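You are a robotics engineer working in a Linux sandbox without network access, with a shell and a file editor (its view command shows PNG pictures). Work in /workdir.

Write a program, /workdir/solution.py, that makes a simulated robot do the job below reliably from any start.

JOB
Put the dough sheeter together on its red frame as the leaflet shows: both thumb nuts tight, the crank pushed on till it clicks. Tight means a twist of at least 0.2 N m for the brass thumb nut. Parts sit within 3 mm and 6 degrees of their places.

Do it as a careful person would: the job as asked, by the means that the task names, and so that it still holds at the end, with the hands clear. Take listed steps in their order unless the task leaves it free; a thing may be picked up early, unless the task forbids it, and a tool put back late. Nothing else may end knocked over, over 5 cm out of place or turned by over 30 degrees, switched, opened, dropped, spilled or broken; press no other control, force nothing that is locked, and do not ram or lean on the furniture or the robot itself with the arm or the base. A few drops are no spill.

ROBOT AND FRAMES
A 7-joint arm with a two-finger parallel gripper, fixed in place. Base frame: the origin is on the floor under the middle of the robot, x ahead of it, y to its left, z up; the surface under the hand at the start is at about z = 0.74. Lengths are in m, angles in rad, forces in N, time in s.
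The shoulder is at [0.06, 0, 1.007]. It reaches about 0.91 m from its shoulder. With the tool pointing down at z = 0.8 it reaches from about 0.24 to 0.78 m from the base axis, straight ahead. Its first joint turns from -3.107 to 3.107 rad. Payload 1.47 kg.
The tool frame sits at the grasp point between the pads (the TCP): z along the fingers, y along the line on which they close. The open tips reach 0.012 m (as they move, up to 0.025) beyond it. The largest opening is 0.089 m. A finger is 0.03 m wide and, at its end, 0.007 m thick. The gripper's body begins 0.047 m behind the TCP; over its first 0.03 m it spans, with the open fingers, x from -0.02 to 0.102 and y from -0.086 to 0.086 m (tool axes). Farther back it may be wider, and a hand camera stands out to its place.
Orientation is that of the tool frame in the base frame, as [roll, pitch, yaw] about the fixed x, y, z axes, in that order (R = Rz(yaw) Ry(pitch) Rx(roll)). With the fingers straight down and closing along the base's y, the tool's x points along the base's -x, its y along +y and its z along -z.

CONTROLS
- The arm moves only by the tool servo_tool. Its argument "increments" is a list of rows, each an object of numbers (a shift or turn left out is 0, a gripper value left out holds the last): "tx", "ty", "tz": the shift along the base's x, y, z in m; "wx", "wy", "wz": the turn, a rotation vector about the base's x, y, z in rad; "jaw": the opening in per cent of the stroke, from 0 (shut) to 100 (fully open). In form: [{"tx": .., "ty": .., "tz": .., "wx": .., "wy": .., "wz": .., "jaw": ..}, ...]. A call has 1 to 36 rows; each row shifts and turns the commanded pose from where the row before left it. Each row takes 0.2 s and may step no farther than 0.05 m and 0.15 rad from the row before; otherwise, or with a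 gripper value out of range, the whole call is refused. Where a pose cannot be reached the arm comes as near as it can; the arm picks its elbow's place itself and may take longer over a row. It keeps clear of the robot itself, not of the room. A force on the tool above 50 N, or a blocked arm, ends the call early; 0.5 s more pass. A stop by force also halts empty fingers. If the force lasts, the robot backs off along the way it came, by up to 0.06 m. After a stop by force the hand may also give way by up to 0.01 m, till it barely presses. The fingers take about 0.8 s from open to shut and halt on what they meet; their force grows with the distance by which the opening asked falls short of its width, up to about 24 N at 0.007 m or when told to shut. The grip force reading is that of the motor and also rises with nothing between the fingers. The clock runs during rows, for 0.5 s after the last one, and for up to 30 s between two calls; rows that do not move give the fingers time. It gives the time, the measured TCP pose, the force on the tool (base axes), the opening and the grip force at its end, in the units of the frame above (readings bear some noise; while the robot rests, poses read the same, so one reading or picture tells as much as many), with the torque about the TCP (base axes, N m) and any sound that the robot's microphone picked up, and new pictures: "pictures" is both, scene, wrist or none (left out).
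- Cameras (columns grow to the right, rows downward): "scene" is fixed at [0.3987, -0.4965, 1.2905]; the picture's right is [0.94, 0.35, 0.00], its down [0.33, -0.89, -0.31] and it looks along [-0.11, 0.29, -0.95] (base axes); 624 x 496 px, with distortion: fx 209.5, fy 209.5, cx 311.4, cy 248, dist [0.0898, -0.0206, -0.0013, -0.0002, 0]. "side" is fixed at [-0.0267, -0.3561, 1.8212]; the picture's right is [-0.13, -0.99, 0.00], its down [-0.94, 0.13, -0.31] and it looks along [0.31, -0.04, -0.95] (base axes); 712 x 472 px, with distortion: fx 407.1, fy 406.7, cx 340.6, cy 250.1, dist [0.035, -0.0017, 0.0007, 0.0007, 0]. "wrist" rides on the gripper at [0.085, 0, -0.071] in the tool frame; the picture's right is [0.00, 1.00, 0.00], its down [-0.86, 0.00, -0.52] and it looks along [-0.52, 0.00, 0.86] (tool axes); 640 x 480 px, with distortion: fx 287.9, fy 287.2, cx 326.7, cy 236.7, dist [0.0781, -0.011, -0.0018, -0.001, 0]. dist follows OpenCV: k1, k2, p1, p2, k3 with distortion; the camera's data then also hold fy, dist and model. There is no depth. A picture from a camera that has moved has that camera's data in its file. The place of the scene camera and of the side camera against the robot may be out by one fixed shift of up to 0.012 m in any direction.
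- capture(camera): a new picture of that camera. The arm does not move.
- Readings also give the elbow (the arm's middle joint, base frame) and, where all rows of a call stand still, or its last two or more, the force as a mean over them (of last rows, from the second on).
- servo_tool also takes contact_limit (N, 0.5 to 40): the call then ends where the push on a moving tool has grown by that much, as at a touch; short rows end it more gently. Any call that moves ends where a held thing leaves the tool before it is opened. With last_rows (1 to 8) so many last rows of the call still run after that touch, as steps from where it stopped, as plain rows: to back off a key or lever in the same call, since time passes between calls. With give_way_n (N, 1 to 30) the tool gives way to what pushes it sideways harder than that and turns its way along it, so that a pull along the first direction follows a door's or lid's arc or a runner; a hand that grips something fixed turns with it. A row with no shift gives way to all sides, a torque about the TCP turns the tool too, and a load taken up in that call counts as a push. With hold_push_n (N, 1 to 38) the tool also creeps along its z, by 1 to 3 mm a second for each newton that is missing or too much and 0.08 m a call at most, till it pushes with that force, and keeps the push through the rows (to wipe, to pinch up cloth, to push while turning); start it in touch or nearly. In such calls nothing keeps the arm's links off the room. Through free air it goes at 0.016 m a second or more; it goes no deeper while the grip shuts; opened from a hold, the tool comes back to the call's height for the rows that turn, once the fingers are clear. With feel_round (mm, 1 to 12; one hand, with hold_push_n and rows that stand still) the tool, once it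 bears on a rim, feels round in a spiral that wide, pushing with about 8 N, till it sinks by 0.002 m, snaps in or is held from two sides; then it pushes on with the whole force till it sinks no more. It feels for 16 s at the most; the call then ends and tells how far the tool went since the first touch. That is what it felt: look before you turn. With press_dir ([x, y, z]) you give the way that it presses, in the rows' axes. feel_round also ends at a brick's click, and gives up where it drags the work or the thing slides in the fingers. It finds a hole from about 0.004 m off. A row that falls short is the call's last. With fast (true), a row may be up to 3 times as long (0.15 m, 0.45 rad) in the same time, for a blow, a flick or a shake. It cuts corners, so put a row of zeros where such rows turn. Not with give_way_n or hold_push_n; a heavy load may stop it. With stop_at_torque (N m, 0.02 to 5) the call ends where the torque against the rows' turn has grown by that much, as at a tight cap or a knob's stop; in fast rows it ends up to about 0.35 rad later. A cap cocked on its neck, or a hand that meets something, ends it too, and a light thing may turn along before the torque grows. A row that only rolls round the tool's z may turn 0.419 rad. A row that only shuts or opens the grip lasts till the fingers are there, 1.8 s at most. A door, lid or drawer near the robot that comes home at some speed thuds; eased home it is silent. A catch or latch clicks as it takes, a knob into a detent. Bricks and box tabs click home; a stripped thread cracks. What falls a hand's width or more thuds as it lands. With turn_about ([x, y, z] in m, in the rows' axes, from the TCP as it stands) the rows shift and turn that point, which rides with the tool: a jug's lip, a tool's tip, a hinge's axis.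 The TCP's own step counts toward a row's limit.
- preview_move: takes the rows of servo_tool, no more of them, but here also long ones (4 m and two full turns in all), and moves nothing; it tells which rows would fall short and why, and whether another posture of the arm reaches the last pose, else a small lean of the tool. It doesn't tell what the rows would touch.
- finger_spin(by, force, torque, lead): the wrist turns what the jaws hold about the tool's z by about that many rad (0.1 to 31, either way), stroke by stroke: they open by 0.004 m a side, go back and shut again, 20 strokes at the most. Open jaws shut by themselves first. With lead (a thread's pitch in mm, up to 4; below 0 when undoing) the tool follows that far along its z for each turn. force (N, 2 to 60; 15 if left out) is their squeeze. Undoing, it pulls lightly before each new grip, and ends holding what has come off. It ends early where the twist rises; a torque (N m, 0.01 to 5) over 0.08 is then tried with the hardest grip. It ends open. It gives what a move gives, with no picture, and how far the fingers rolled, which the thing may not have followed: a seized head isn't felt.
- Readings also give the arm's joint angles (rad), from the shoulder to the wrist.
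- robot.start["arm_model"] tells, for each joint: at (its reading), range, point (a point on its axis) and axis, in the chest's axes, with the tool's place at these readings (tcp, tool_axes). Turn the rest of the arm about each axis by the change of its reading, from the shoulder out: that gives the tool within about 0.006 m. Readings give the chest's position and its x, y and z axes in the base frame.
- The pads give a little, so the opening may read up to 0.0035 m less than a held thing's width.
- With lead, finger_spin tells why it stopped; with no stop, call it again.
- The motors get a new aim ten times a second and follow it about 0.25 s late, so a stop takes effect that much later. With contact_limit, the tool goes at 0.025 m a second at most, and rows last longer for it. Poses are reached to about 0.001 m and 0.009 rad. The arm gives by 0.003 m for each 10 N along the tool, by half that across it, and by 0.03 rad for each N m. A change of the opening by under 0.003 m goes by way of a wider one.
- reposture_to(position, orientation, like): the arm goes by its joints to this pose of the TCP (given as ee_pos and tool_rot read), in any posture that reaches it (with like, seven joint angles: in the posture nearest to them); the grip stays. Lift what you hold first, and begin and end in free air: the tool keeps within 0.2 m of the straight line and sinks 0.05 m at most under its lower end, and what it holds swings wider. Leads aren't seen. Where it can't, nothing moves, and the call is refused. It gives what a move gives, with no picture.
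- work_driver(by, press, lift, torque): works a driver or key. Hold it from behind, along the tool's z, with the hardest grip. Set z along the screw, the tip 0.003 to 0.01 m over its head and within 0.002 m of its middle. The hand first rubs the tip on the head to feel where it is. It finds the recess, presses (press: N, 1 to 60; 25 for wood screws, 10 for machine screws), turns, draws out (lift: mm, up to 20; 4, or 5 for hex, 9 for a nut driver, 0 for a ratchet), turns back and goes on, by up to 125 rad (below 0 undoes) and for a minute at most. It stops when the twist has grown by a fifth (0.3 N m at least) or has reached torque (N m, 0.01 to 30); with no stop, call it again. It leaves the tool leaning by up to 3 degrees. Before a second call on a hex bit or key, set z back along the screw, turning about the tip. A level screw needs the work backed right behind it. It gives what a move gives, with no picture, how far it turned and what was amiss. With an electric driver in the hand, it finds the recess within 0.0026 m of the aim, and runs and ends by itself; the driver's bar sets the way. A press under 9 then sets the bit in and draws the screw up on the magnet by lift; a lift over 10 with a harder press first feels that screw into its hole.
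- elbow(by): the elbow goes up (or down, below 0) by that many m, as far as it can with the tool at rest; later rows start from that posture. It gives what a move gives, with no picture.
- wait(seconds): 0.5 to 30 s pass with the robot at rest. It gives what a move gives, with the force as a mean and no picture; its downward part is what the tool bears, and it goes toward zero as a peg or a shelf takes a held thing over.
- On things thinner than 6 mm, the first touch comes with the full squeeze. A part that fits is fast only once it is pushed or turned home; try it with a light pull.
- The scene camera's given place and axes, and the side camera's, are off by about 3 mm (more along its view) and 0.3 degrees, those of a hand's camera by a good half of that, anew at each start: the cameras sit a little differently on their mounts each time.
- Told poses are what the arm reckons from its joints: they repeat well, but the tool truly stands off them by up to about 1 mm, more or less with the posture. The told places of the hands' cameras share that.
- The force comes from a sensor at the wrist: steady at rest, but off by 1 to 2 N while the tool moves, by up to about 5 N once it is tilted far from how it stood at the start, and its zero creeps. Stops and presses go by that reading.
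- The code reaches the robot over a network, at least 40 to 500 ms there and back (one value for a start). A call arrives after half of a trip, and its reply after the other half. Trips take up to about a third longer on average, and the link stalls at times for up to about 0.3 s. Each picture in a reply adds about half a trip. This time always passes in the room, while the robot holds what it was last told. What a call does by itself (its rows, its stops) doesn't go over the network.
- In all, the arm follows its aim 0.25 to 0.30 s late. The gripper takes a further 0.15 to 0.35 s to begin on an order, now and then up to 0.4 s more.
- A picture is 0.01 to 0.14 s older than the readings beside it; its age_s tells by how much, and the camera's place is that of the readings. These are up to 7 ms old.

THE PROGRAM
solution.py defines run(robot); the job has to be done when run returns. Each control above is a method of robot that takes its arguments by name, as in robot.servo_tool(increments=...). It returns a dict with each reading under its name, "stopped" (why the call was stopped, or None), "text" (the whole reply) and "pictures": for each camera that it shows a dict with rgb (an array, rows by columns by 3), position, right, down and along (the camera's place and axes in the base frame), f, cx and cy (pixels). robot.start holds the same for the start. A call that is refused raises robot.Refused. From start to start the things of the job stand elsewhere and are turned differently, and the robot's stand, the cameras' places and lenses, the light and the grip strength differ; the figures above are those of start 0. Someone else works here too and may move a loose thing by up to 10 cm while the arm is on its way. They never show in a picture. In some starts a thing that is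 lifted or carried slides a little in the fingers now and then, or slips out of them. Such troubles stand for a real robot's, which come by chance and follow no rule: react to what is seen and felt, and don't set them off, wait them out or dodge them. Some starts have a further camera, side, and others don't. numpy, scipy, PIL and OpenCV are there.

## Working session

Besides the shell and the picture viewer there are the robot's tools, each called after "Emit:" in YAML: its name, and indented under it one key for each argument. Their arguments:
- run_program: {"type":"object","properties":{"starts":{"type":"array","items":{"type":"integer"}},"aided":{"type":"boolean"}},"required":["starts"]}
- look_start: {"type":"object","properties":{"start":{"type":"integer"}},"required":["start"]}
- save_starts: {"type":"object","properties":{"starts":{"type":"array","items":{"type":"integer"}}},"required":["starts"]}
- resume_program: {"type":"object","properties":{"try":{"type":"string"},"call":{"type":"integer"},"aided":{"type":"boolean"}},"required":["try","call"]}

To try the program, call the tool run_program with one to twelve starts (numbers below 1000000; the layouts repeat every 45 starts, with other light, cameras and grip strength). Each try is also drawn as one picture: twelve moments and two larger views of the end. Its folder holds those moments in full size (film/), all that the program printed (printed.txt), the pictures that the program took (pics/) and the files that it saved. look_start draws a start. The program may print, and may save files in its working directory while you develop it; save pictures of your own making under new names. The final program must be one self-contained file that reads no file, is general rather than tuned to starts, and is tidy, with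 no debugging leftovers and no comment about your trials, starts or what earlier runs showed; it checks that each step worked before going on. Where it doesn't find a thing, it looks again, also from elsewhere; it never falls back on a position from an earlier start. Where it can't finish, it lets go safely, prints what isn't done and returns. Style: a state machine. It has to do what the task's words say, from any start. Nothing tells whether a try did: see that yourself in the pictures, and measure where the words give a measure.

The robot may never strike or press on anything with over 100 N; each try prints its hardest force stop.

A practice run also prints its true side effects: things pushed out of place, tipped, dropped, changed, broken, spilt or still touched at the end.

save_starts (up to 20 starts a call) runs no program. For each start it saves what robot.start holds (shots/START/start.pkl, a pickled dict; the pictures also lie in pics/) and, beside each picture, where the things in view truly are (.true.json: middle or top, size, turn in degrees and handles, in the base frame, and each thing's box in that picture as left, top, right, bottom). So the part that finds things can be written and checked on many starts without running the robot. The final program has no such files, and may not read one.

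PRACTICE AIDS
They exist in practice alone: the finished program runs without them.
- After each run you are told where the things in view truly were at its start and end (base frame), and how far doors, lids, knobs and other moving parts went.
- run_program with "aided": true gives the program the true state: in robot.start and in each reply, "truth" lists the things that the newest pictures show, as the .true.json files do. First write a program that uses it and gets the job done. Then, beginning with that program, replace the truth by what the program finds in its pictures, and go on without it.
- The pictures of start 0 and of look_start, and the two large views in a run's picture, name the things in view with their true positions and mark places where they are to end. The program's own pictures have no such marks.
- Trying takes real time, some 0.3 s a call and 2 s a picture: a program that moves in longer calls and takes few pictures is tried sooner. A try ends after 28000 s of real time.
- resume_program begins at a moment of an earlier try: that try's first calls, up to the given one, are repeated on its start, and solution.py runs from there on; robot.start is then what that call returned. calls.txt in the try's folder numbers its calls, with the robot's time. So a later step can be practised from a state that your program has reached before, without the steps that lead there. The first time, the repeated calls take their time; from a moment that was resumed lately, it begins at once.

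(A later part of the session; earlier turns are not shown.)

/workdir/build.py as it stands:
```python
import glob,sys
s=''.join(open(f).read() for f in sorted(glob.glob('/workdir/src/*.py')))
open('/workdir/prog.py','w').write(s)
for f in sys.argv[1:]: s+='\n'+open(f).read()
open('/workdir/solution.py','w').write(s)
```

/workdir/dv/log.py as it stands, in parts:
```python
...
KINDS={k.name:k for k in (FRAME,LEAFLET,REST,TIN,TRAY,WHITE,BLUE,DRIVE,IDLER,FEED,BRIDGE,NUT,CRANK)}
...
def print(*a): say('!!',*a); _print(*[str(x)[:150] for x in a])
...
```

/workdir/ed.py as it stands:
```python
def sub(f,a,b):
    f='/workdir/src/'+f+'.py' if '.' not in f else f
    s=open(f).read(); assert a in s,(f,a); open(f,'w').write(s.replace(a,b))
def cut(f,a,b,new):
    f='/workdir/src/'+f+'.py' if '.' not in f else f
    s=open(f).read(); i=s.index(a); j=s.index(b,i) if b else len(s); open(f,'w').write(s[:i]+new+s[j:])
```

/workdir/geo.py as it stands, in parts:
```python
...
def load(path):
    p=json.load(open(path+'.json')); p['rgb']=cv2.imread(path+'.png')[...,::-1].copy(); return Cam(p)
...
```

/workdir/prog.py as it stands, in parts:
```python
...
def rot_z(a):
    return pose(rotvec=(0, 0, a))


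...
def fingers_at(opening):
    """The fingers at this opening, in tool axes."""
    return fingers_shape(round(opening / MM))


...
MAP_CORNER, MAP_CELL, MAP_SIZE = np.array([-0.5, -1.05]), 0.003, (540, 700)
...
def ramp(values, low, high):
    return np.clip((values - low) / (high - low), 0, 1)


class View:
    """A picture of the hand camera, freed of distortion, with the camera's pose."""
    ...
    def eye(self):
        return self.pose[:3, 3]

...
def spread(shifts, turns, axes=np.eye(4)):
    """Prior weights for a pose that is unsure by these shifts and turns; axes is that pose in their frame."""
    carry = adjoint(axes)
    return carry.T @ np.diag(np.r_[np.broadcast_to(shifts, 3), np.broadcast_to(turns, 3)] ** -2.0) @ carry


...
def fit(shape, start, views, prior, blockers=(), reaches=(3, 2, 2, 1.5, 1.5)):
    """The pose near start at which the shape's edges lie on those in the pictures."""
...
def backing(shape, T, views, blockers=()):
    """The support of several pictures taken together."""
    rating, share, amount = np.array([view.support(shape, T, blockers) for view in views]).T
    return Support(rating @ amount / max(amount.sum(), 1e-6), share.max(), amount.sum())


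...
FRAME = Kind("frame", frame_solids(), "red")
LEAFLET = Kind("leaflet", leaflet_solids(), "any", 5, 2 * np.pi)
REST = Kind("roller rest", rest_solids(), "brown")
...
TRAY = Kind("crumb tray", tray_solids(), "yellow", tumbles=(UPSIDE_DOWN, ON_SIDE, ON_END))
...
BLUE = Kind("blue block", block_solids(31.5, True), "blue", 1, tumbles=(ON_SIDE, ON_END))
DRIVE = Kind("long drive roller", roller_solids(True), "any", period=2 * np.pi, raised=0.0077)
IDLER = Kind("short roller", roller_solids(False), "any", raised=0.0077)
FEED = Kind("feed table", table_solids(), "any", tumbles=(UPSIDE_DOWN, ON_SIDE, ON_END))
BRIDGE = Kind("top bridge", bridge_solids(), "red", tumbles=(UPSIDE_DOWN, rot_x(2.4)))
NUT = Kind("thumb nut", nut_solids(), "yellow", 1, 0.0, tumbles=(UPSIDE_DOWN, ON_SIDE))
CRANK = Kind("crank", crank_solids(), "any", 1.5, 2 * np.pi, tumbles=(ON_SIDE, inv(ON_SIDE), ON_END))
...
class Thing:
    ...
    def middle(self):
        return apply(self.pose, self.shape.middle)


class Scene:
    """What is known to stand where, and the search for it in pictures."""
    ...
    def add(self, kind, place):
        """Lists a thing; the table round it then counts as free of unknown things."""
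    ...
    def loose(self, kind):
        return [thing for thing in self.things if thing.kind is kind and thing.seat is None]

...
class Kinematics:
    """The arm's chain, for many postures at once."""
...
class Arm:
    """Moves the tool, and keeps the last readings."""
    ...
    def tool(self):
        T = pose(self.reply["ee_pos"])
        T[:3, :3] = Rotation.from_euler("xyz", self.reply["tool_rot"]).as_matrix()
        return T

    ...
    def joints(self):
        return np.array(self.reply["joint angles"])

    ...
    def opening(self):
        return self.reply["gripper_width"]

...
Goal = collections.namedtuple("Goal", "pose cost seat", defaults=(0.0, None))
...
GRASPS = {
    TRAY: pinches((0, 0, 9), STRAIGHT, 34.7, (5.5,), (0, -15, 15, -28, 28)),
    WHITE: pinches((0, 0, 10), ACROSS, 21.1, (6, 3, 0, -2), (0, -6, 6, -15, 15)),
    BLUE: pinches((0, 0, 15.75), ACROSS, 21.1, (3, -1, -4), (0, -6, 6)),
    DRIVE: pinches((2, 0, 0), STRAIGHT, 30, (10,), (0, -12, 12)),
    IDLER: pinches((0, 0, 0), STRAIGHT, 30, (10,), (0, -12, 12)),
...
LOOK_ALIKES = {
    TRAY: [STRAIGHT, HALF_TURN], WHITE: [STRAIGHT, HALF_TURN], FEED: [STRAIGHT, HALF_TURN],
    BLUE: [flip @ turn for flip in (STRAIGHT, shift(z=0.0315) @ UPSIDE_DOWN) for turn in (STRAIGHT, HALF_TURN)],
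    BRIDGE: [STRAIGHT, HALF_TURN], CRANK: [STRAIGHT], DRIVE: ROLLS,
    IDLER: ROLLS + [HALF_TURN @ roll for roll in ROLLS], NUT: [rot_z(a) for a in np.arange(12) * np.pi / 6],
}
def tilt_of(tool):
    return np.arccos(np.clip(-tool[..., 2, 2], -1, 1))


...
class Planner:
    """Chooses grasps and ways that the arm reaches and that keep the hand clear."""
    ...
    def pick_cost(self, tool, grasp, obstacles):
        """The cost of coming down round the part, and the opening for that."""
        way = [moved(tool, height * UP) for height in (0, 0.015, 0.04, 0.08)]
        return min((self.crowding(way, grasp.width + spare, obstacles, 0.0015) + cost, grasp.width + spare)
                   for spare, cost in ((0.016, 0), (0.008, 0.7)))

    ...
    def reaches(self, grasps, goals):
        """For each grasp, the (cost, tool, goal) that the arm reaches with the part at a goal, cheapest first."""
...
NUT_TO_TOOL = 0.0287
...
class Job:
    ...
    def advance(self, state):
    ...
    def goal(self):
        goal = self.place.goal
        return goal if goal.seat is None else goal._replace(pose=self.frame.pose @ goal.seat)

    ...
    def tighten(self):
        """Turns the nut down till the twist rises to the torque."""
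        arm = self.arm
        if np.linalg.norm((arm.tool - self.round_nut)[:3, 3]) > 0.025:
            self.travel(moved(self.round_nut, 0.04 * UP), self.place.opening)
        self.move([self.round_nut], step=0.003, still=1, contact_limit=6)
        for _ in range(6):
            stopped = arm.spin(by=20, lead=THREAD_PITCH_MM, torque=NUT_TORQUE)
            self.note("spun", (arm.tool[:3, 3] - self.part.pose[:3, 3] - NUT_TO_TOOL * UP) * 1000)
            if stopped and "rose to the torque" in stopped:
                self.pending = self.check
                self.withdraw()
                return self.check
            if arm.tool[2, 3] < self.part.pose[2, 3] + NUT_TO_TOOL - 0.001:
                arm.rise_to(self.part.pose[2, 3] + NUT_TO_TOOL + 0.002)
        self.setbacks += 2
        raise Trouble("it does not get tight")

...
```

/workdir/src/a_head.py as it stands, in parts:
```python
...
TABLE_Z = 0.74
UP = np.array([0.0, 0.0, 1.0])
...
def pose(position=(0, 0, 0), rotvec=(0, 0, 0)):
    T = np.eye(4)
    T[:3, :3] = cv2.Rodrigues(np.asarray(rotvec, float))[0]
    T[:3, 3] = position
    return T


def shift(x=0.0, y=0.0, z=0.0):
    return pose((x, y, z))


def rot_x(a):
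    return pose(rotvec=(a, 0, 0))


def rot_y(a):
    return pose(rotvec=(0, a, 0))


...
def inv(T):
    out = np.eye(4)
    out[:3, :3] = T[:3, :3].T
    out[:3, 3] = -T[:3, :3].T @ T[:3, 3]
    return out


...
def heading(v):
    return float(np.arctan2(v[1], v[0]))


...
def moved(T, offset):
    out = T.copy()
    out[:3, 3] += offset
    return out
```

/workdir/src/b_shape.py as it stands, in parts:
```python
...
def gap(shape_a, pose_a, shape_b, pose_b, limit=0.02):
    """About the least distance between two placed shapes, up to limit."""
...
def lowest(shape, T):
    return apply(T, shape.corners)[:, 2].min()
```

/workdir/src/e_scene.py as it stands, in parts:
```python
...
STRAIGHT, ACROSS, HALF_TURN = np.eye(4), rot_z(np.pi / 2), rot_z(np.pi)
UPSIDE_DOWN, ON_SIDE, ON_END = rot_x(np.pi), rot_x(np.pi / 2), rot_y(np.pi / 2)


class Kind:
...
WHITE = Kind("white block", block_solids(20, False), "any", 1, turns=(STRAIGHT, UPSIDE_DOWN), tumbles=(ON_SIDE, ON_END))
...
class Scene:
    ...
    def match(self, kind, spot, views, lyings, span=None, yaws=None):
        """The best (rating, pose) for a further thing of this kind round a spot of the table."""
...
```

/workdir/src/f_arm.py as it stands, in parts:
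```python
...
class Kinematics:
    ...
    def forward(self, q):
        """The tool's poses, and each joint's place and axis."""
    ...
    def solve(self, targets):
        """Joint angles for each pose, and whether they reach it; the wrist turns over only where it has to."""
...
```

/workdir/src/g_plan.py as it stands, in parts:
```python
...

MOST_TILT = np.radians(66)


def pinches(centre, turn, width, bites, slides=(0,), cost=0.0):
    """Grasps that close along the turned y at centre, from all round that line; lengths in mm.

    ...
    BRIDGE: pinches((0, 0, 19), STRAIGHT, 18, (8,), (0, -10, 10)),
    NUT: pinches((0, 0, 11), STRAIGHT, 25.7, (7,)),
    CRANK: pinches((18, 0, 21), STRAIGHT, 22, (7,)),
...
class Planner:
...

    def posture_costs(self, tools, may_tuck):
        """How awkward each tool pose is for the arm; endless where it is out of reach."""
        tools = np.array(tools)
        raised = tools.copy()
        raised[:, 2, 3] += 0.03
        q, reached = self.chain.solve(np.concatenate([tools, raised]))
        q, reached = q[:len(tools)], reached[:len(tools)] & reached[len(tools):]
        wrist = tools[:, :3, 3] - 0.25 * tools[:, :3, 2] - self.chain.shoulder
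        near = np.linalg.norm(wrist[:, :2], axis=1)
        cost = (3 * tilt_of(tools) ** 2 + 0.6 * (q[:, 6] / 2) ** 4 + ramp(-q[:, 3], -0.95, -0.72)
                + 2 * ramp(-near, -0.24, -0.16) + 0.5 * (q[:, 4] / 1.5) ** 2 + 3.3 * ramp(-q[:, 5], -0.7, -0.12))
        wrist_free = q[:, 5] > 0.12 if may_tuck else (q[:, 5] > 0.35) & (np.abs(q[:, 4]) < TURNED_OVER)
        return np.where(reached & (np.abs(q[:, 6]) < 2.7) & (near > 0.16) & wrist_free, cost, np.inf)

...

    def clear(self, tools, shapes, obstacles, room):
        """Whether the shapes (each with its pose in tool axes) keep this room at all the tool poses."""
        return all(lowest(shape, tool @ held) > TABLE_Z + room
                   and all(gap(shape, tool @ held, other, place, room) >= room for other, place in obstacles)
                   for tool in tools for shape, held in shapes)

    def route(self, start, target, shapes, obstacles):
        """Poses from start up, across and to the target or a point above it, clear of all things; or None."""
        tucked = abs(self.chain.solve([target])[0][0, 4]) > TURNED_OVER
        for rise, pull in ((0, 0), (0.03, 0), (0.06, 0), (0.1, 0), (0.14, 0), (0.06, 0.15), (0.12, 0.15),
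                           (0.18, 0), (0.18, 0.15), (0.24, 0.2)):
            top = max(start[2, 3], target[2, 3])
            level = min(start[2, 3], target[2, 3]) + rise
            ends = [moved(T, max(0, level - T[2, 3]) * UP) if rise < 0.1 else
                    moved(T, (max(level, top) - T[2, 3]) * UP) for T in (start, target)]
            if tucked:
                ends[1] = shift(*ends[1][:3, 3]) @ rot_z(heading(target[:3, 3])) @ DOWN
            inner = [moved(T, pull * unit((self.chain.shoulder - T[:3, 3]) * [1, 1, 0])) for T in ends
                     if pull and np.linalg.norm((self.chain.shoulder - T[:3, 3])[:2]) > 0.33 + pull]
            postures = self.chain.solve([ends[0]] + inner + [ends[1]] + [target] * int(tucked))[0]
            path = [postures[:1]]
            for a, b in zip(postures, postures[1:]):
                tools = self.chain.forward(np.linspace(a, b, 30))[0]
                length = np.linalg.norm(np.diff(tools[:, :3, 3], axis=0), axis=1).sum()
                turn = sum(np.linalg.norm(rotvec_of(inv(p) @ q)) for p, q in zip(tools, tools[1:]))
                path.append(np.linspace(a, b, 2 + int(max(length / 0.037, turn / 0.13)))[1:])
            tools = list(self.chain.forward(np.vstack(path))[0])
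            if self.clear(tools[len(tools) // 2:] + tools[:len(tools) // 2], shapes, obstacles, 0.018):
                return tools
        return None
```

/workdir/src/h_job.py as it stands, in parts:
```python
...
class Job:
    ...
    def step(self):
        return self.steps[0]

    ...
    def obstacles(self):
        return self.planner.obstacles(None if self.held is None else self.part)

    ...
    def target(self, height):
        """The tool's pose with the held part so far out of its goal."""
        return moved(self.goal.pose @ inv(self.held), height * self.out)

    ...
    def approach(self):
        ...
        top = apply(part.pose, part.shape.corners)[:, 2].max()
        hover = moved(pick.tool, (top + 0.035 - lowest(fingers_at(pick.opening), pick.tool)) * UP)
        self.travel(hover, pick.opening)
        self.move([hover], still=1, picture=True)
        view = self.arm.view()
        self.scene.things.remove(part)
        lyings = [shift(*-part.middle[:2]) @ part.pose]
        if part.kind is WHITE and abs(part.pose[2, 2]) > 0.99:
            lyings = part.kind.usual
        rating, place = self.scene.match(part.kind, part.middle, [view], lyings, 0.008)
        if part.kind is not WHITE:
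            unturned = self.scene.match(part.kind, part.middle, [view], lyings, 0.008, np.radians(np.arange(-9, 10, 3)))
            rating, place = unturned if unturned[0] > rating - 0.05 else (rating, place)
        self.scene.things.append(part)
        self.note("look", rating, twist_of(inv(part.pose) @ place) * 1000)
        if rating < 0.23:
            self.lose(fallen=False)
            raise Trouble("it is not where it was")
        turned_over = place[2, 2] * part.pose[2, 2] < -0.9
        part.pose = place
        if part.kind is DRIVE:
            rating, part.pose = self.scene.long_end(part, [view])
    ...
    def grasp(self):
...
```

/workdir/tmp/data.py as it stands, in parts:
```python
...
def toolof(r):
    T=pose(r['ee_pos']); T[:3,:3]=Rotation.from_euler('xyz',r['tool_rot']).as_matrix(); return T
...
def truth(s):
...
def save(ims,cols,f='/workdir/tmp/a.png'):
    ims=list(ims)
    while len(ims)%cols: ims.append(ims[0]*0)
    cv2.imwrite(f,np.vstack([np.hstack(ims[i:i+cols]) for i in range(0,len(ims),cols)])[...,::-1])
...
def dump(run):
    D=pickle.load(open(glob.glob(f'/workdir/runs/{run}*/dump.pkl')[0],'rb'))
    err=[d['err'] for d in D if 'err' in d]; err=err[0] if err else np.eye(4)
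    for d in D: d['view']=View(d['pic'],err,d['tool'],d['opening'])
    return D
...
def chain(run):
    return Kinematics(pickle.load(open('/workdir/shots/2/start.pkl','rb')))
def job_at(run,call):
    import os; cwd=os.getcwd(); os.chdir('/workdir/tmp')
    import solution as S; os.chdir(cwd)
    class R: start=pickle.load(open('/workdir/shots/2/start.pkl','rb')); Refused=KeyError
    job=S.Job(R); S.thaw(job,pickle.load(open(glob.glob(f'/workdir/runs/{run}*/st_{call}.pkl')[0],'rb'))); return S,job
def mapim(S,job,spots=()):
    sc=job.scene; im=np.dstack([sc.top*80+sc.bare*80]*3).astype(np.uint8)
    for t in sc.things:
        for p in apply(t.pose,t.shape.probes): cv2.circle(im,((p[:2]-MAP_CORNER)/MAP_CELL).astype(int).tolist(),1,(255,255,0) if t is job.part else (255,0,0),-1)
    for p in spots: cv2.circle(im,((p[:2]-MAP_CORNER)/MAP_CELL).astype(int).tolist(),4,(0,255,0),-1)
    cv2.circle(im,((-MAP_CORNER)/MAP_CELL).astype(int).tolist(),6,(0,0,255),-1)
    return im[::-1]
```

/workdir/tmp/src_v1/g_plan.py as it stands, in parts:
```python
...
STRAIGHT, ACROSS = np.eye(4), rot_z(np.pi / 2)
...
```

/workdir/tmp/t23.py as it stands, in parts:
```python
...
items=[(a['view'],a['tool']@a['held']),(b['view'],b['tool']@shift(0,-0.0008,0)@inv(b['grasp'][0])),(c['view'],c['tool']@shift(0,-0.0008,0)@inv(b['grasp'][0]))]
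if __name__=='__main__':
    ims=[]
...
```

View /workdir/tmp/a.png

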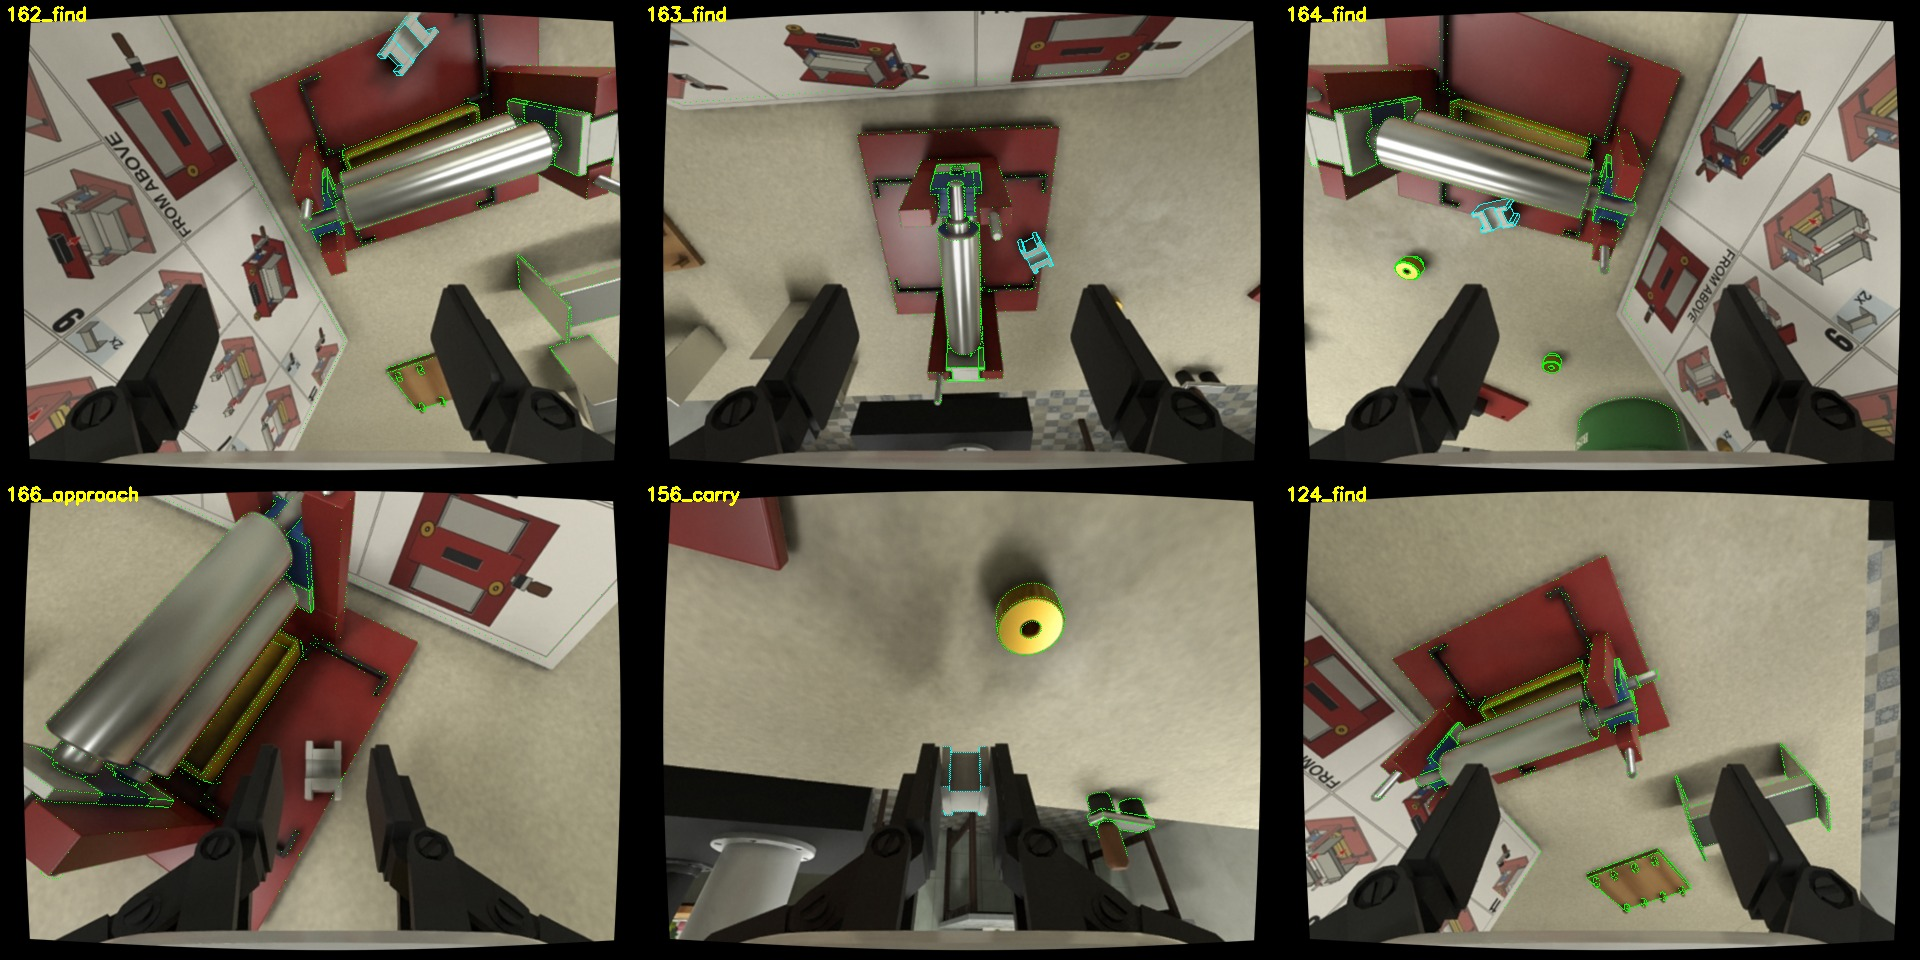

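```bash
cd /workdir && python3 - <<'E'
from ed import *
sub('src/h_job.py','''            lyings = part.kind.usual
        rating, place = self.scene.match(part.kind, part.middle, [view], lyings, 0.008)
        if part.kind is not WHITE:
            unturned = self.scene.match(part.kind, part.middle, [view], lyings, 0.008, np.radians(np.arange(-9, 10, 3)))
            rating, place = unturned if unturned[0] > rating - 0.05 else (rating, place)
''','''            lyings.append(lyings[0] @ NOTCH_OVER)
        rating, place = self.scene.match(part.kind, part.middle, [view], lyings, 0.008)
        unturned = self.scene.match(part.kind, part.middle, [view], lyings, 0.008, np.radians(np.arange(-9, 10, 3)))
        rating, place = unturned if unturned[0] > rating - 0.05 else (rating, place)
''')
sub('src/e_scene.py','''UPSIDE_DOWN, ON_SIDE, ON_END = rot_x(np.pi), rot_x(np.pi / 2), rot_y(np.pi / 2)
''','''UPSIDE_DOWN, ON_SIDE, ON_END = rot_x(np.pi), rot_x(np.pi / 2), rot_y(np.pi / 2)
NOTCH_OVER = shift(z=0.02) @ UPSIDE_DOWN
''')
E
python3 build.py dv/log.py; cat > tmp/t40.py <<'E'
from data import *
for run in ['023_start1','020_start0','020_start3','023_start4','023_start6','023_start7']:
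    D=dump(run+'/..'*0 if False else run) if run!='023_start1' else None
    if D is None:
        D=pickle.load(open('/workdir/runs/023_start1/dump.pkl','rb')); err=[d['err'] for d in D if 'err' in d][0]
        for d in D: d['view']=View(d['pic'],err,d['tool'],d['opening'])
    out=[]
    for i,d in enumerate(D):
        if d.get('state') in('check','approach'):
            me=[t for t in d['things'] if t[3]]
            if not me or me[0][0]!='white block': continue
            bl=[(KINDS[n].shape,p) for n,p,s,m in d['things'] if not m and np.linalg.norm(p[:3,3]-me[0][1][:3,3])<0.3]
            r=[]
            for T in (me[0][1],me[0][1]@NOTCH_OVER):
                T=fit(WHITE.shape,T,[d['view']],spread(0.001,0.02),bl); b=backing(WHITE.shape,T,[d['view']],bl); r.append((b.rating,b.rating*b.amount))
            out.append(f"{d['state'][0]}{'U' if me[0][1][2,2]>.9 else 'D' if me[0][1][2,2]<-.9 else 'S'} {r[0][0]:.2f}/{r[1][0]:.2f} ({r[0][1]:.0f}/{r[1][1]:.0f})")
    print(run,' | '.join(out)); del D
E
cd tmp && OMP_NUM_THREADS=1 python3 t40.py
```

```text
023_start1 aU 0.54/0.56 (74/54) | cU 0.43/0.53 (24/25) | aU 0.60/0.60 (86/60) | cU 0.43/0.49 (25/22) | aD 0.58/0.34 (59/48) | cD 0.54/0.33 (42/35) | aD 0.55/0.32 (55/44) | cD 0.45/0.22 (37/27)
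020_start0 aU 0.55/0.55 (73/52) | cU 0.40/0.49 (18/18) | aU 0.48/0.55 (68/54) | aS 0.55/0.40 (73/41) | aS 0.48/0.40 (54/44) | aS 0.51/0.53 (82/60) | cU 0.51/0.59 (37/23) | aD 0.57/0.33 (56/45) | cD 0.50/0.26 (41/32) | aD 0.54/0.31 (52/42) | cD 0.51/0.32 (40/34)
020_start3 aU 0.54/0.60 (75/58) | cU 0.49/0.61 (25/27) | aU 0.51/0.56 (66/50) | cU 0.55/0.59 (34/26) | aD 0.54/0.31 (52/41) | cD 0.57/0.31 (47/37) | aD 0.51/0.29 (49/39) | cD 0.53/0.34 (41/35)
023_start4 aU 0.56/0.57 (74/53) | cU 0.39/0.54 (16/17) | aU 0.55/0.54 (75/52) | cU 0.46/0.60 (26/27) | aD 0.56/0.33 (54/44) | aU 0.52/0.52 (62/39) | aS 0.41/0.48 (47/39) | cD 0.52/0.27 (47/37) | aD 0.53/0.30 (51/41)
023_start6 aU 0.54/0.52 (70/47) | cU 0.39/0.53 (16/17) | aU 0.52/0.50 (71/48) | cU 0.36/0.51 (15/17) | aD 0.50/0.30 (52/43) | cD 0.52/0.33 (38/33) | aD 0.53/0.30 (51/41) | cD 0.46/0.23 (37/28)
023_start7 aU 0.56/0.53 (76/51) | cU 0.36/0.48 (15/16) | aU 0.53/0.59 (74/59) | cU 0.47/0.59 (29/31) | aD 0.51/0.29 (50/39) | cD 0.40/0.24 (32/26) | aD 0.52/0.29 (50/40) | cD 0.51/0.27 (42/32)
```

```bash
cd /workdir && python3 lg.py '023*start6' | tail -5 | cut -c1-900; ls runs/023_start6 | grep st_ | sort -t_ -k2 -n | tail -4; ls runs/023_start6 | grep v_2; python3 lg.py '023*start8' | tail -5 | cut -c1-700;  ls runs/023_start8 | grep st_ | sort -t_ -k2 -n | tr '\n' ' '; python3 lg.py '023*start7' | tail -5 | cut -c1-900
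```

```text
 !! thumb nut, choose: the hand finds no way to take it == recover thumb nut cpu307 MB511
 !! thumb nut, choose: the hand finds no way to take it == recover thumb nut cpu345 MB511
 !! thumb nut, choose: the hand finds no way to take it == recover thumb nut cpu375 MB511
 !! thumb nut, choose: the hand finds no way to take it == recover thumb nut cpu397 MB511
 !! thumb nut, choose: the hand finds no way to take it !! left: [(thumb nut, 1), (crank, 1)]
st_187.pkl
st_196.pkl
st_200.pkl
st_209.pkl
v_200_check.jpg
v_202_approach.jpg
v_206_carry.jpg
v_208_align.jpg
v_216_check.jpg
 plan 0.1 g0.0 p0.0/0 p0.1/0 short roller: L0.39 H0.44 H0.48 H0.52 lower[0.4,0.6,1.4] C0.55/0.55,0.6mm,31
 plan 2.4 g1.3 p0.4/20 p0.7/20 white block: L0.52 H0.54 H0.54 H0.56 lower[0.3,-0.1,0.2] C0.52/0.54,1.4mm,10
 plan 2.6 g1.3 p0.4/20 p0.9/20 white block: L0.51 H0.56 !! white block, carry: no clear way for the hand == recover white block cpu168 MB478 H0.57 !! white block, carry: no clear way for the hand == recover white block cpu168 MB478 H0.58 == set_down white block cpu169 MB478 H0.53
 plan 2.6 g1.3 p0.4/20 p0.9/20 white block: L0.55 H0.56 !! white block, carry: no clear way for the hand == recover white block cpu175 MB478 H0.51 !! white block, carry: no clear way for the hand == recover white block cpu175 MB478 H0.51 == set_down white block cpu175 MB478 H0.53
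 plan 2.6 g1.3 p0.4/20 p0.9/20 white block: L0.55 H0.56 !! white block, carry: no clear way for the hand == recover white block cpu181 MB478 H0.58 !! white block, carry: no clear way for the hand !! left: [(white block, 1), (feed table, 2)]
st_19.pkl st_28.pkl st_32.pkl st_41.pkl st_45.pkl st_54.pkl st_58.pkl st_68.pkl st_72.pkl st_81.pkl st_85.pkl st_94.pkl st_98.pkl st_107.pkl st_111.pkl st_120.pkl st_124.pkl st_141.pkl st_158.pkl  plan 1.0 g0.1 p0.7/0 p0.2/0 feed table: L0.58 H0.54 H0.45 H0.52 leant[-0.3,-0.5,2.3] lower[-0.4,-0.3,-1.0] C0.53/0.53,1.4mm,15
 plan 1.1 g0.1 p0.9/0 p0.1/0 feed table: L0.53 H0.6 H0.61 H0.64 leant[0.7,-0.4,2.7] lower[0.5,-0.7,-0.3] C0.58/0.59,0.9mm,12
 plan 1.1 g0.1 p0.9/0 p0.1/0
 plan 0.3 g0.0 p0.3/0 p0.0/0 top bridge: L0.43 H0.53 H0.47 H0.34 lower[0.5,0.0,0.4] C0.53/0.53,1.1mm,0
 plan 0.2 g0.0 p0.1/10 p0.1/10 thumb nut: L0.58 H0.48 #214heard: thud  !! thumb nut, carry: stopped in row 14: the held thing left the tool == recover thumb nut cpu180 MB498 == find thumb nut cpu180 MB498 == find thumb nut cpu314 MB498 == find thumb nut cpu431 MB498 == find thumb nut cpu539 MB498 == find thumb nut cpu658 MB498 !! the thumb nut is nowhere to be seen == finish thumb nut cpu658 MB498 !! not done: 2 x thumb nut, 1 x crank !! left: [(thumb nut, 2), (crank, 1)]
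```

```bash
cd /workdir/tmp && cat > t41.py <<'E'
from data import *
S,job=job_at('023_start6',209)
P=job.planner
for t in job.scene.things: print(t.kind.name,t.middle*1000,t.seat is not None)
nut=[t for t in job.scene.loose(S.NUT) if t is not job.part][0]
others=P.obstacles(nut)
grasps=S.GRASPS[S.NUT]
picks=P.reaches(grasps,[S.Goal(nut.pose@turn) for turn in S.LOOK_ALIKES[S.NUT]])
for g,row in zip(grasps,picks):
    if row: print(round(np.degrees(S.tilt_of(g.pose))),[(round(np.degrees(heading(t[:3,0]))),round(c,1),round(P.pick_cost(t,g,others)[0],1)) for c,t,goal in row])
im=mapim(S,job)
S2,job2=job_at('023_start8',124)
save([im,mapim(S2,job2)],2)
E
OMP_NUM_THREADS=1 python3 t41.py
```

```text
frame [573.52  43.38 809.85] False
leaflet [785.52  72.59 869.17] False
tin [ 839.65 -487.98  795.  ] False
thumb nut [ 830.5  -222.36  748.58] False
roller rest [594.78 380.35 747.97] False
crank [ 341.4  -227.67  771.01] False
crumb tray [573.42  43.3  760.8 ] True
white block [653.49  43.32 793.68] True
white block [493.49  43.38 794.03] True
long drive roller [562.61  43.37 803.37] True
blue block [653.54  43.37 819.43] True
blue block [493.55  43.43 819.78] True
short roller [573.58  43.42 834.85] True
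white block [493.6   43.47 845.53] True
white block [653.6   43.41 845.18] True
feed table [573.5   93.45 792.91] True
feed table [573.47  -6.75 793.09] True
top bridge [573.66  43.49 870.95] True
thumb nut [654.13  19.68 893.58] False
60 [(29, np.float64(4.3), inf), (-61, np.float64(4.3), inf)]
50 [(29, np.float64(2.9), inf), (-61, np.float64(2.9), inf)]
40 [(-61, np.float64(2.1), inf), (29, np.float64(2.1), inf)]
30 [(-1, np.float64(2.2), inf), (-31, np.float64(2.2), inf)]
30 [(179, np.float64(4.0), inf), (149, np.float64(4.0), inf)]
40 [(119, np.float64(2.2), inf), (-151, np.float64(2.2), inf)]
50 [(-151, np.float64(2.7), inf), (119, np.float64(2.7), inf)]
60 [(-151, np.float64(3.8), inf), (119, np.float64(3.8), inf)]
60 [(-151, np.float64(3.8), inf), (119, np.float64(3.8), inf)]
50 [(-151, np.float64(2.7), inf), (119, np.float64(2.7), inf)]
40 [(119, np.float64(2.2), inf), (-151, np.float64(2.2), inf)]
30 [(179, np.float64(4.0), inf), (149, np.float64(4.0), inf)]
30 [(-1, np.float64(2.2), inf), (-31, np.float64(2.2), inf)]
40 [(-61, np.float64(2.1), inf), (29, np.float64(2.1), inf)]
50 [(29, np.float64(2.9), inf), (-61, np.float64(2.9), inf)]
60 [(29, np.float64(4.3), inf), (-61, np.float64(4.3), inf)]
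```

View /workdir/tmp/a.png

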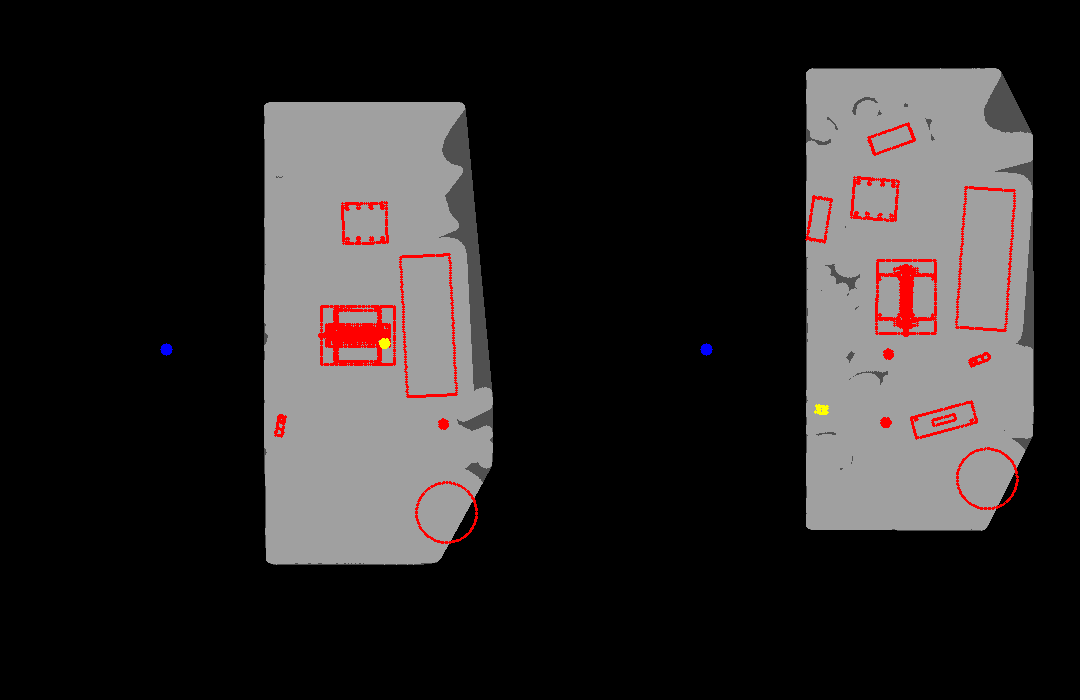

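```bash
cd /workdir && python3 - <<'E'
from ed import *
sub('src/g_plan.py','NUT: pinches((0, 0, 11), STRAIGHT, 25.7, (7,)),','NUT: pinches((0, 0, 11), STRAIGHT, 25.7, (7, 3, 0)),')
E
python3 build.py dv/log.py; cd tmp; cat > t42.py <<'E'
from data import *
S,job=job_at('023_start8',124)
P=job.planner; pl=job.plan
job.held=inv(pl.grasp.pose); job.place=pl.place
shapes=[(S.fingers_at(0.0212),np.eye(4)),(S.HAND_BODY,np.eye(4)),(job.part.shape,job.held)]
obs=P.obstacles(job.part)
tg=job.target(job.step.entry+0.01)
print(tg, P.chain.solve([tg]), P.chain.solve([pl.pick.tool]))
for h in (0,0.01,0.02,0.03,0.05,0.08):
    T=moved(tg,h*UP)
    print(h,[(n,round(min(S.gap(sh,T@hd,t.shape,t.pose,0.03) for t in job.scene.things if t is not job.part)*1000,1),min((S.gap(sh,T@hd,t.shape,t.pose,0.03),t.kind.name) for t in job.scene.things if t is not job.part)[1]) for n,(sh,hd) in enumerate(shapes)],P.chain.solve([T])[1])
st=moved(pl.pick.tool,0.04*UP)
for h in (0,0.03,0.06):
    T=moved(st,h*UP); print([round(S.gap(sh,T@hd,P.column,P.column_pose,0.03)*1000,1) for sh,hd in shapes],[S.lowest(sh,T@hd)-0.74 for sh,hd in shapes])
print(P.route(st,tg,shapes,obs) is None)
E
OMP_NUM_THREADS=1 python3 t42.py
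```

```text
[[ 0.94 -0.   -0.34  0.62]
 [-0.   -1.    0.    0.24]
 [-0.34 -0.   -0.94  0.9 ]
 [ 0.    0.    0.    1.  ]] (array([[0.35, 0.93, 0.  , 0.81, 0.12, 1.72, 0.35]]), array([ True])) (array([[-0.47,  0.23, -0.  ,  2.35, -0.16,  0.9 , -0.25]]), array([ True]))
0 [(0, np.float64(7.4), 'frame'), (1, 30.0, 'blue block'), (2, np.float64(3.5), 'short roller')] [ True]
0.01 [(0, np.float64(7.4), 'frame'), (1, 30.0, 'blue block'), (2, np.float64(4.4), 'frame')] [ True]
0.02 [(0, np.float64(14.6), 'frame'), (1, 30.0, 'blue block'), (2, np.float64(7.4), 'frame')] [ True]
0.03 [(0, np.float64(24.0), 'frame'), (1, 30.0, 'blue block'), (2, np.float64(14.4), 'frame')] [False]
0.05 [(0, 30.0, 'blue block'), (1, 30.0, 'blue block'), (2, 30.0, 'blue block')] [False]
0.08 [(0, 30.0, 'blue block'), (1, 30.0, 'blue block'), (2, 30.0, 'blue block')] [False]
[30.0, 30.0, 30.0] [np.float64(0.04801328296301166), np.float64(0.09201426642638388), np.float64(0.04000122605023426)]
[30.0, 30.0, 30.0] [np.float64(0.07801328296301169), np.float64(0.12201426642638391), np.float64(0.07000122605023429)]
[30.0, 30.0, 30.0] [np.float64(0.10801328296301171), np.float64(0.15201426642638394), np.float64(0.10000122605023432)]
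True
```

```bash
cd /workdir/tmp; cat > t43.py <<'E'
from data import *
ch=chain(0)
for q4 in (0,0.2,0.3,0.4,0.5,0.6,0.72,0.8,0.95,1.2):
    q=np.array([[0,0.9,0,q4,0,1.2,0]]); T,p,a=ch.forward(q); print(q4,np.linalg.norm(p[0,5]-p[0,1]).round(4),end=' | ')
E
python3 t43.py; grep -h "out of reach" ../runs/02*/log.txt | grep -v elbow0 | sed 's/.*PIC//; s/.*el [0-9.]* //' | cut -c1-200 | sort | uniq -c | sort -rn | head
```

```text
0 0.636 | 0.2 0.6456 | 0.3 0.648 | 0.4 0.6488 | 0.5 0.648 | 0.6 0.6456 | 0.72 0.6406 | 0.8 0.636 | 0.95 0.6246 | 1.2 0.5979 |       2  out of reach, approached as far as the arm can: row 8 (row 8: joint 1 at its end (1 is at the shoulder); short by 0.032 m and 0.052 rad)
      1  out of reach, approached as far as the arm can: row 8 (row 8: joint 1 at its end (1 is at the shoulder); short by 0.033 m and 0.052 rad)
      1  out of reach, approached as far as the arm can: row 8 (row 8: joint 1 at its end (1 is at the shoulder); short by 0.031 m and 0.052 rad)
      1  out of reach, approached as far as the arm can: row 8 (row 8: joint 1 at its end (1 is at the shoulder); short by 0.03 m and 0.052 rad)
      1  out of reach, approached as far as the arm can: row 7 (row 7: the arm is stretched; short by 0.015 m and 0.0 rad)
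      1  out of reach, approached as far as the arm can: row 2 (row 2: the arm is stretched; short by 0.019 m and 0.0 rad)
      1  out of reach, approached as far as the arm can: row 12 (row 12: joint 1 at its end (1 is at the shoulder); short by 0.027 m and 0.07 rad)
      1  out of reach, approached as far as the arm can: row 1 (row 1: joint 1 at its end (1 is at the shoulder); short by 0.009 m and 0.0 rad)
      1  out of reach, approached as far as the arm can: row 1 (row 1: joint 1 at its end (1 is at the shoulder); short by 0.007 m and 0.0 rad)
```

```bash
cd /workdir && python3 - <<'E'
from ed import *
cut('src/g_plan.py','    def posture_costs(self','        wrist = tools[:, :3, 3] - 0.25','''    def posture_costs(self, tools, on_frame):
        """How awkward each tool pose is for the arm; endless where it, or the way down to it, is out of reach."""
        tools = np.array(tools)
        raised = tools.copy()
        raised[:, 2, 3] = np.maximum(tools[:, 2, 3] + 0.05, TABLE_Z + 0.2 * on_frame)
        both, reached = self.chain.solve(np.concatenate([tools, raised]))
        q, reached = both[:len(tools)], reached.reshape(2, -1).all(axis=0)
        bend = both[:, 3].reshape(2, -1).min(axis=0)
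''')
sub('src/g_plan.py','ramp(-q[:, 3], -0.95, -0.72)','ramp(-bend, -0.95, -0.72)')
sub('src/g_plan.py','if may_tuck else','if on_frame else')
sub('src/g_plan.py','''        for rise, pull in ((0, 0), (0.03, 0), (0.06, 0), (0.1, 0), (0.14, 0), (0.06, 0.15), (0.12, 0.15),
                           (0.18, 0), (0.18, 0.15), (0.24, 0.2)):''','''        for room, (rise, pull) in itertools.product((0.018, 0.007), DETOURS):''')
sub('src/g_plan.py','shapes, obstacles, 0.018):','shapes, obstacles, room):')
sub('src/g_plan.py','''MOST_TILT = np.radians(66)
''','''MOST_TILT = np.radians(66)
# How far a way rises over its lower end, and how far it draws in toward the robot.
DETOURS = ((0, 0), (0.03, 0), (0.06, 0), (0.1, 0), (0.14, 0), (0.06, 0.15), (0.12, 0.15), (0.18, 0), (0.18, 0.15),
           (0.24, 0.2))
''')
E
sed -n '/def posture_costs/,/return np.where/p' src/g_plan.py; cat ed.py; ls runs/*/st_19.pkl runs/*/st_2[0-4].pkl; ls shots
```

```text
    def posture_costs(self, tools, on_frame):
        """How awkward each tool pose is for the arm; endless where it, or the way down to it, is out of reach."""
        tools = np.array(tools)
        raised = tools.copy()
        raised[:, 2, 3] = np.maximum(tools[:, 2, 3] + 0.05, TABLE_Z + 0.2 * on_frame)
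        both, reached = self.chain.solve(np.concatenate([tools, raised]))
        q, reached = both[:len(tools)], reached.reshape(2, -1).all(axis=0)
        bend = both[:, 3].reshape(2, -1).min(axis=0)
        wrist = tools[:, :3, 3] - 0.25 * tools[:, :3, 2] - self.chain.shoulder
        near = np.linalg.norm(wrist[:, :2], axis=1)
        cost = (3 * tilt_of(tools) ** 2 + 0.6 * (q[:, 6] / 2) ** 4 + ramp(-bend, -0.95, -0.72)
                + 2 * ramp(-near, -0.24, -0.16) + 0.5 * (q[:, 4] / 1.5) ** 2 + 3.3 * ramp(-q[:, 5], -0.7, -0.12))
        wrist_free = q[:, 5] > 0.12 if on_frame else (q[:, 5] > 0.35) & (np.abs(q[:, 4]) < TURNED_OVER)
        return np.where(reached & (np.abs(q[:, 6]) < 2.7) & (near > 0.16) & wrist_free, cost, np.inf)
def sub(f,a,b):
    f='/workdir/src/'+f+'.py' if '.' not in f else f
    s=open(f).read(); assert a in s,(f,a); open(f,'w').write(s.replace(a,b))
def cut(f,a,b,new):
    f='/workdir/src/'+f+'.py' if '.' not in f else f
    s=open(f).read(); i=s.index(a); j=s.index(b,i) if b else len(s); open(f,'w').write(s[:i]+new+s[j:])
runs/012_start2/st_20.pkl
runs/012_start2/st_24.pkl
runs/013_start0/st_22.pkl
runs/013_start2/st_22.pkl
runs/014_start2/st_23.pkl
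runs/020_start0/st_23.pkl
runs/020_start1/st_23.pkl
runs/020_start3/st_19.pkl
runs/020_start4/st_19.pkl
runs/023_start1/st_21.pkl
runs/023_start10/st_23.pkl
runs/023_start4/st_19.pkl
runs/023_start6/st_23.pkl
runs/023_start7/st_23.pkl
runs/023_start8/st_19.pkl
0
1
10
11
12
13
14
15
16
17
18
19
2
3
4
5
6
7
8
9
```

```bash
cd /workdir && python3 build.py dv/log.py && cat > tmp/dry.py <<'E'
# kinematic dry run of the state machine: no physics, perfect vision
from data import *
import prog as S, time, sys
NAMES=dict(frame=FRAME,tray=TRAY,drive=DRIVE,idler=IDLER,white=WHITE,blue=BLUE,table=FEED,bridge=BRIDGE,nut=NUT,crank=CRANK)
class Fake:
    Refused=KeyError
    def __init__(s,n):
        s.start=pickle.load(open(f'/workdir/shots/{n}/start.pkl','rb')); s.ch=Kinematics(s.start); s.T=toolof(s.start); s.w=0.089; s.job=None; s.short=0
    def reply(s,stopped=None):
        q=s.ch.solve([s.T])[0][0]
        return {'ee_pos':s.T[:3,3].copy(),'tool_rot':Rotation.from_matrix(s.T[:3,:3]).as_euler('xyz'),'joint angles':q,'gripper_width':s.w,'stopped':stopped,'text':'heard: snap','pictures':{}}
    def servo_tool(s,increments,**k):
        for r in increments:
            p=s.T[:3,3]+[r.get(a,0) for a in('tx','ty','tz')]; s.T=pose(rotvec=[r.get(a,0) for a in('wx','wy','wz')])@s.T; s.T[:3,3]=p
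            if 'jaw' in r: s.w=r['jaw']*0.00089 or s.job.plan.grasp.width
        q,ok=s.ch.solve([s.T])
        if not ok[0]:
            F=s.ch.forward(q)[0][0]; e=np.linalg.norm((F-s.T)[:3,3])
            if e>0.008: s.T=F; s.short+=1
        return s.reply()
    def reposture_to(s,position,orientation,like):
        s.T=pose(position); s.T[:3,:3]=Rotation.from_euler('xyz',orientation).as_matrix(); return s.reply()
    def elbow(s,by): return s.reply()
    def finger_spin(s,**k):
        s.T=moved(s.T,(s.job.part.pose[2,3]+NUT_TO_TOOL-s.T[2,3])*UP); return s.reply('rose to the torque')
Arm.view=lambda s:None
class Dry(Job):
    note=lambda *a:None
    def see_held(s,v): s.part.pose=s.arm.tool@s.held
    def see_frame(s,v): pass
    def check(s): return s.tick_off
    def find(s):
        s.msg.append('LOST'); return None
def layout(n,rng=None):
    r=Fake(n); job=r.job=Dry(r); job.msg=[]
    sc=job.scene=Scene.__new__(Scene); sc.things=[]; sc.log=[]; sc.top=np.zeros(MAP_SIZE[::-1],np.uint8)
    tr=truth(n); xs=[T[0,3] for k,T in tr]
    a,b=((np.array([min(0.29,min(xs)-0.05),-0.62])-MAP_CORNER)/MAP_CELL).astype(int),((np.array([0.95,0.65])-MAP_CORNER)/MAP_CELL).astype(int)
    sc.top[a[1]:b[1],a[0]:b[0]]=1; sc.bare=sc.top.copy()
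    for k,T in sorted(tr,key=lambda t:t[0]!='frame'): sc.add(NAMES[k],T)
    job.frame=f=sc.things[0]; job.frame_seen=True
    b=heading(f.middle); u=np.array([np.cos(b),np.sin(b),0])
    for d in np.arange(0.1,0.3,0.005):
        L=moved(shift(*f.middle[:2],TABLE_Z)@rot_z(b),d*u)
        if all(gap(LEAFLET.shape,L,t.shape,t.pose,0.03)>0.024 for t in sc.things): sc.add(LEAFLET,L); break
    R=[t for t in sc.things if t.kind in(DRIVE,IDLER)]
    if len(R)==2:
        c=(R[0].pose[:3,3]+R[1].pose[:3,3])/2; sc.add(REST,shift(*c[:2],TABLE_Z)@rot_z(heading(R[0].pose[:3,0])))
    job.planner=Planner(job.arm.chain,sc)
    sc.match=lambda kind,spot,*a:(0.5,job.part.pose)
    sc.long_end=lambda p,v:(0.5,p.pose)
    return job
def go(job,state,hook=None):
    S.print=lambda *a:job.msg.append('!'+' '.join(map(str,a)))
    while state:
        name=state.__name__
        if hook: state=hook(job,state) or state
        state=job.advance(state)
        if name=='choose' and job.plan and state==job.approach:
            p=job.plan; job.msg.append(f"{job.part.kind.name.split()[0][:3]}{'*' if p.place.goal.seat is None else ''}{p.cost:.1f}/{np.degrees(tilt_of(p.pick.tool)):.0f}/{np.degrees(tilt_of(p.place.tool)):.0f}")
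        if job.setbacks>3: break
    return ' '.join(job.msg)
if __name__=='__main__':
    for n in map(int,sys.argv[1:]):
        t=time.time(); job=layout(n); print(n,len(job.scene.things),go(job,job.choose_crank_side),'short',job.arm.robot.short,f'{time.time()-t:.0f}s',flush=True)
E
cd tmp; (OMP_NUM_THREADS=1 python3 dry.py 0 1 2 3 4 5 6 7 8 9 > d1.txt 2>&1 &  OMP_NUM_THREADS=1 python3 dry.py 10 11 12 13 14 15 16 17 18 19 > d2.txt 2>&1; wait); cat d1.txt d2.txt | cut -c1-500
```

```text
Still running in the background as job /tmp/bash_jobs.1000/6241c3d1ba44 (pid 6308).
```

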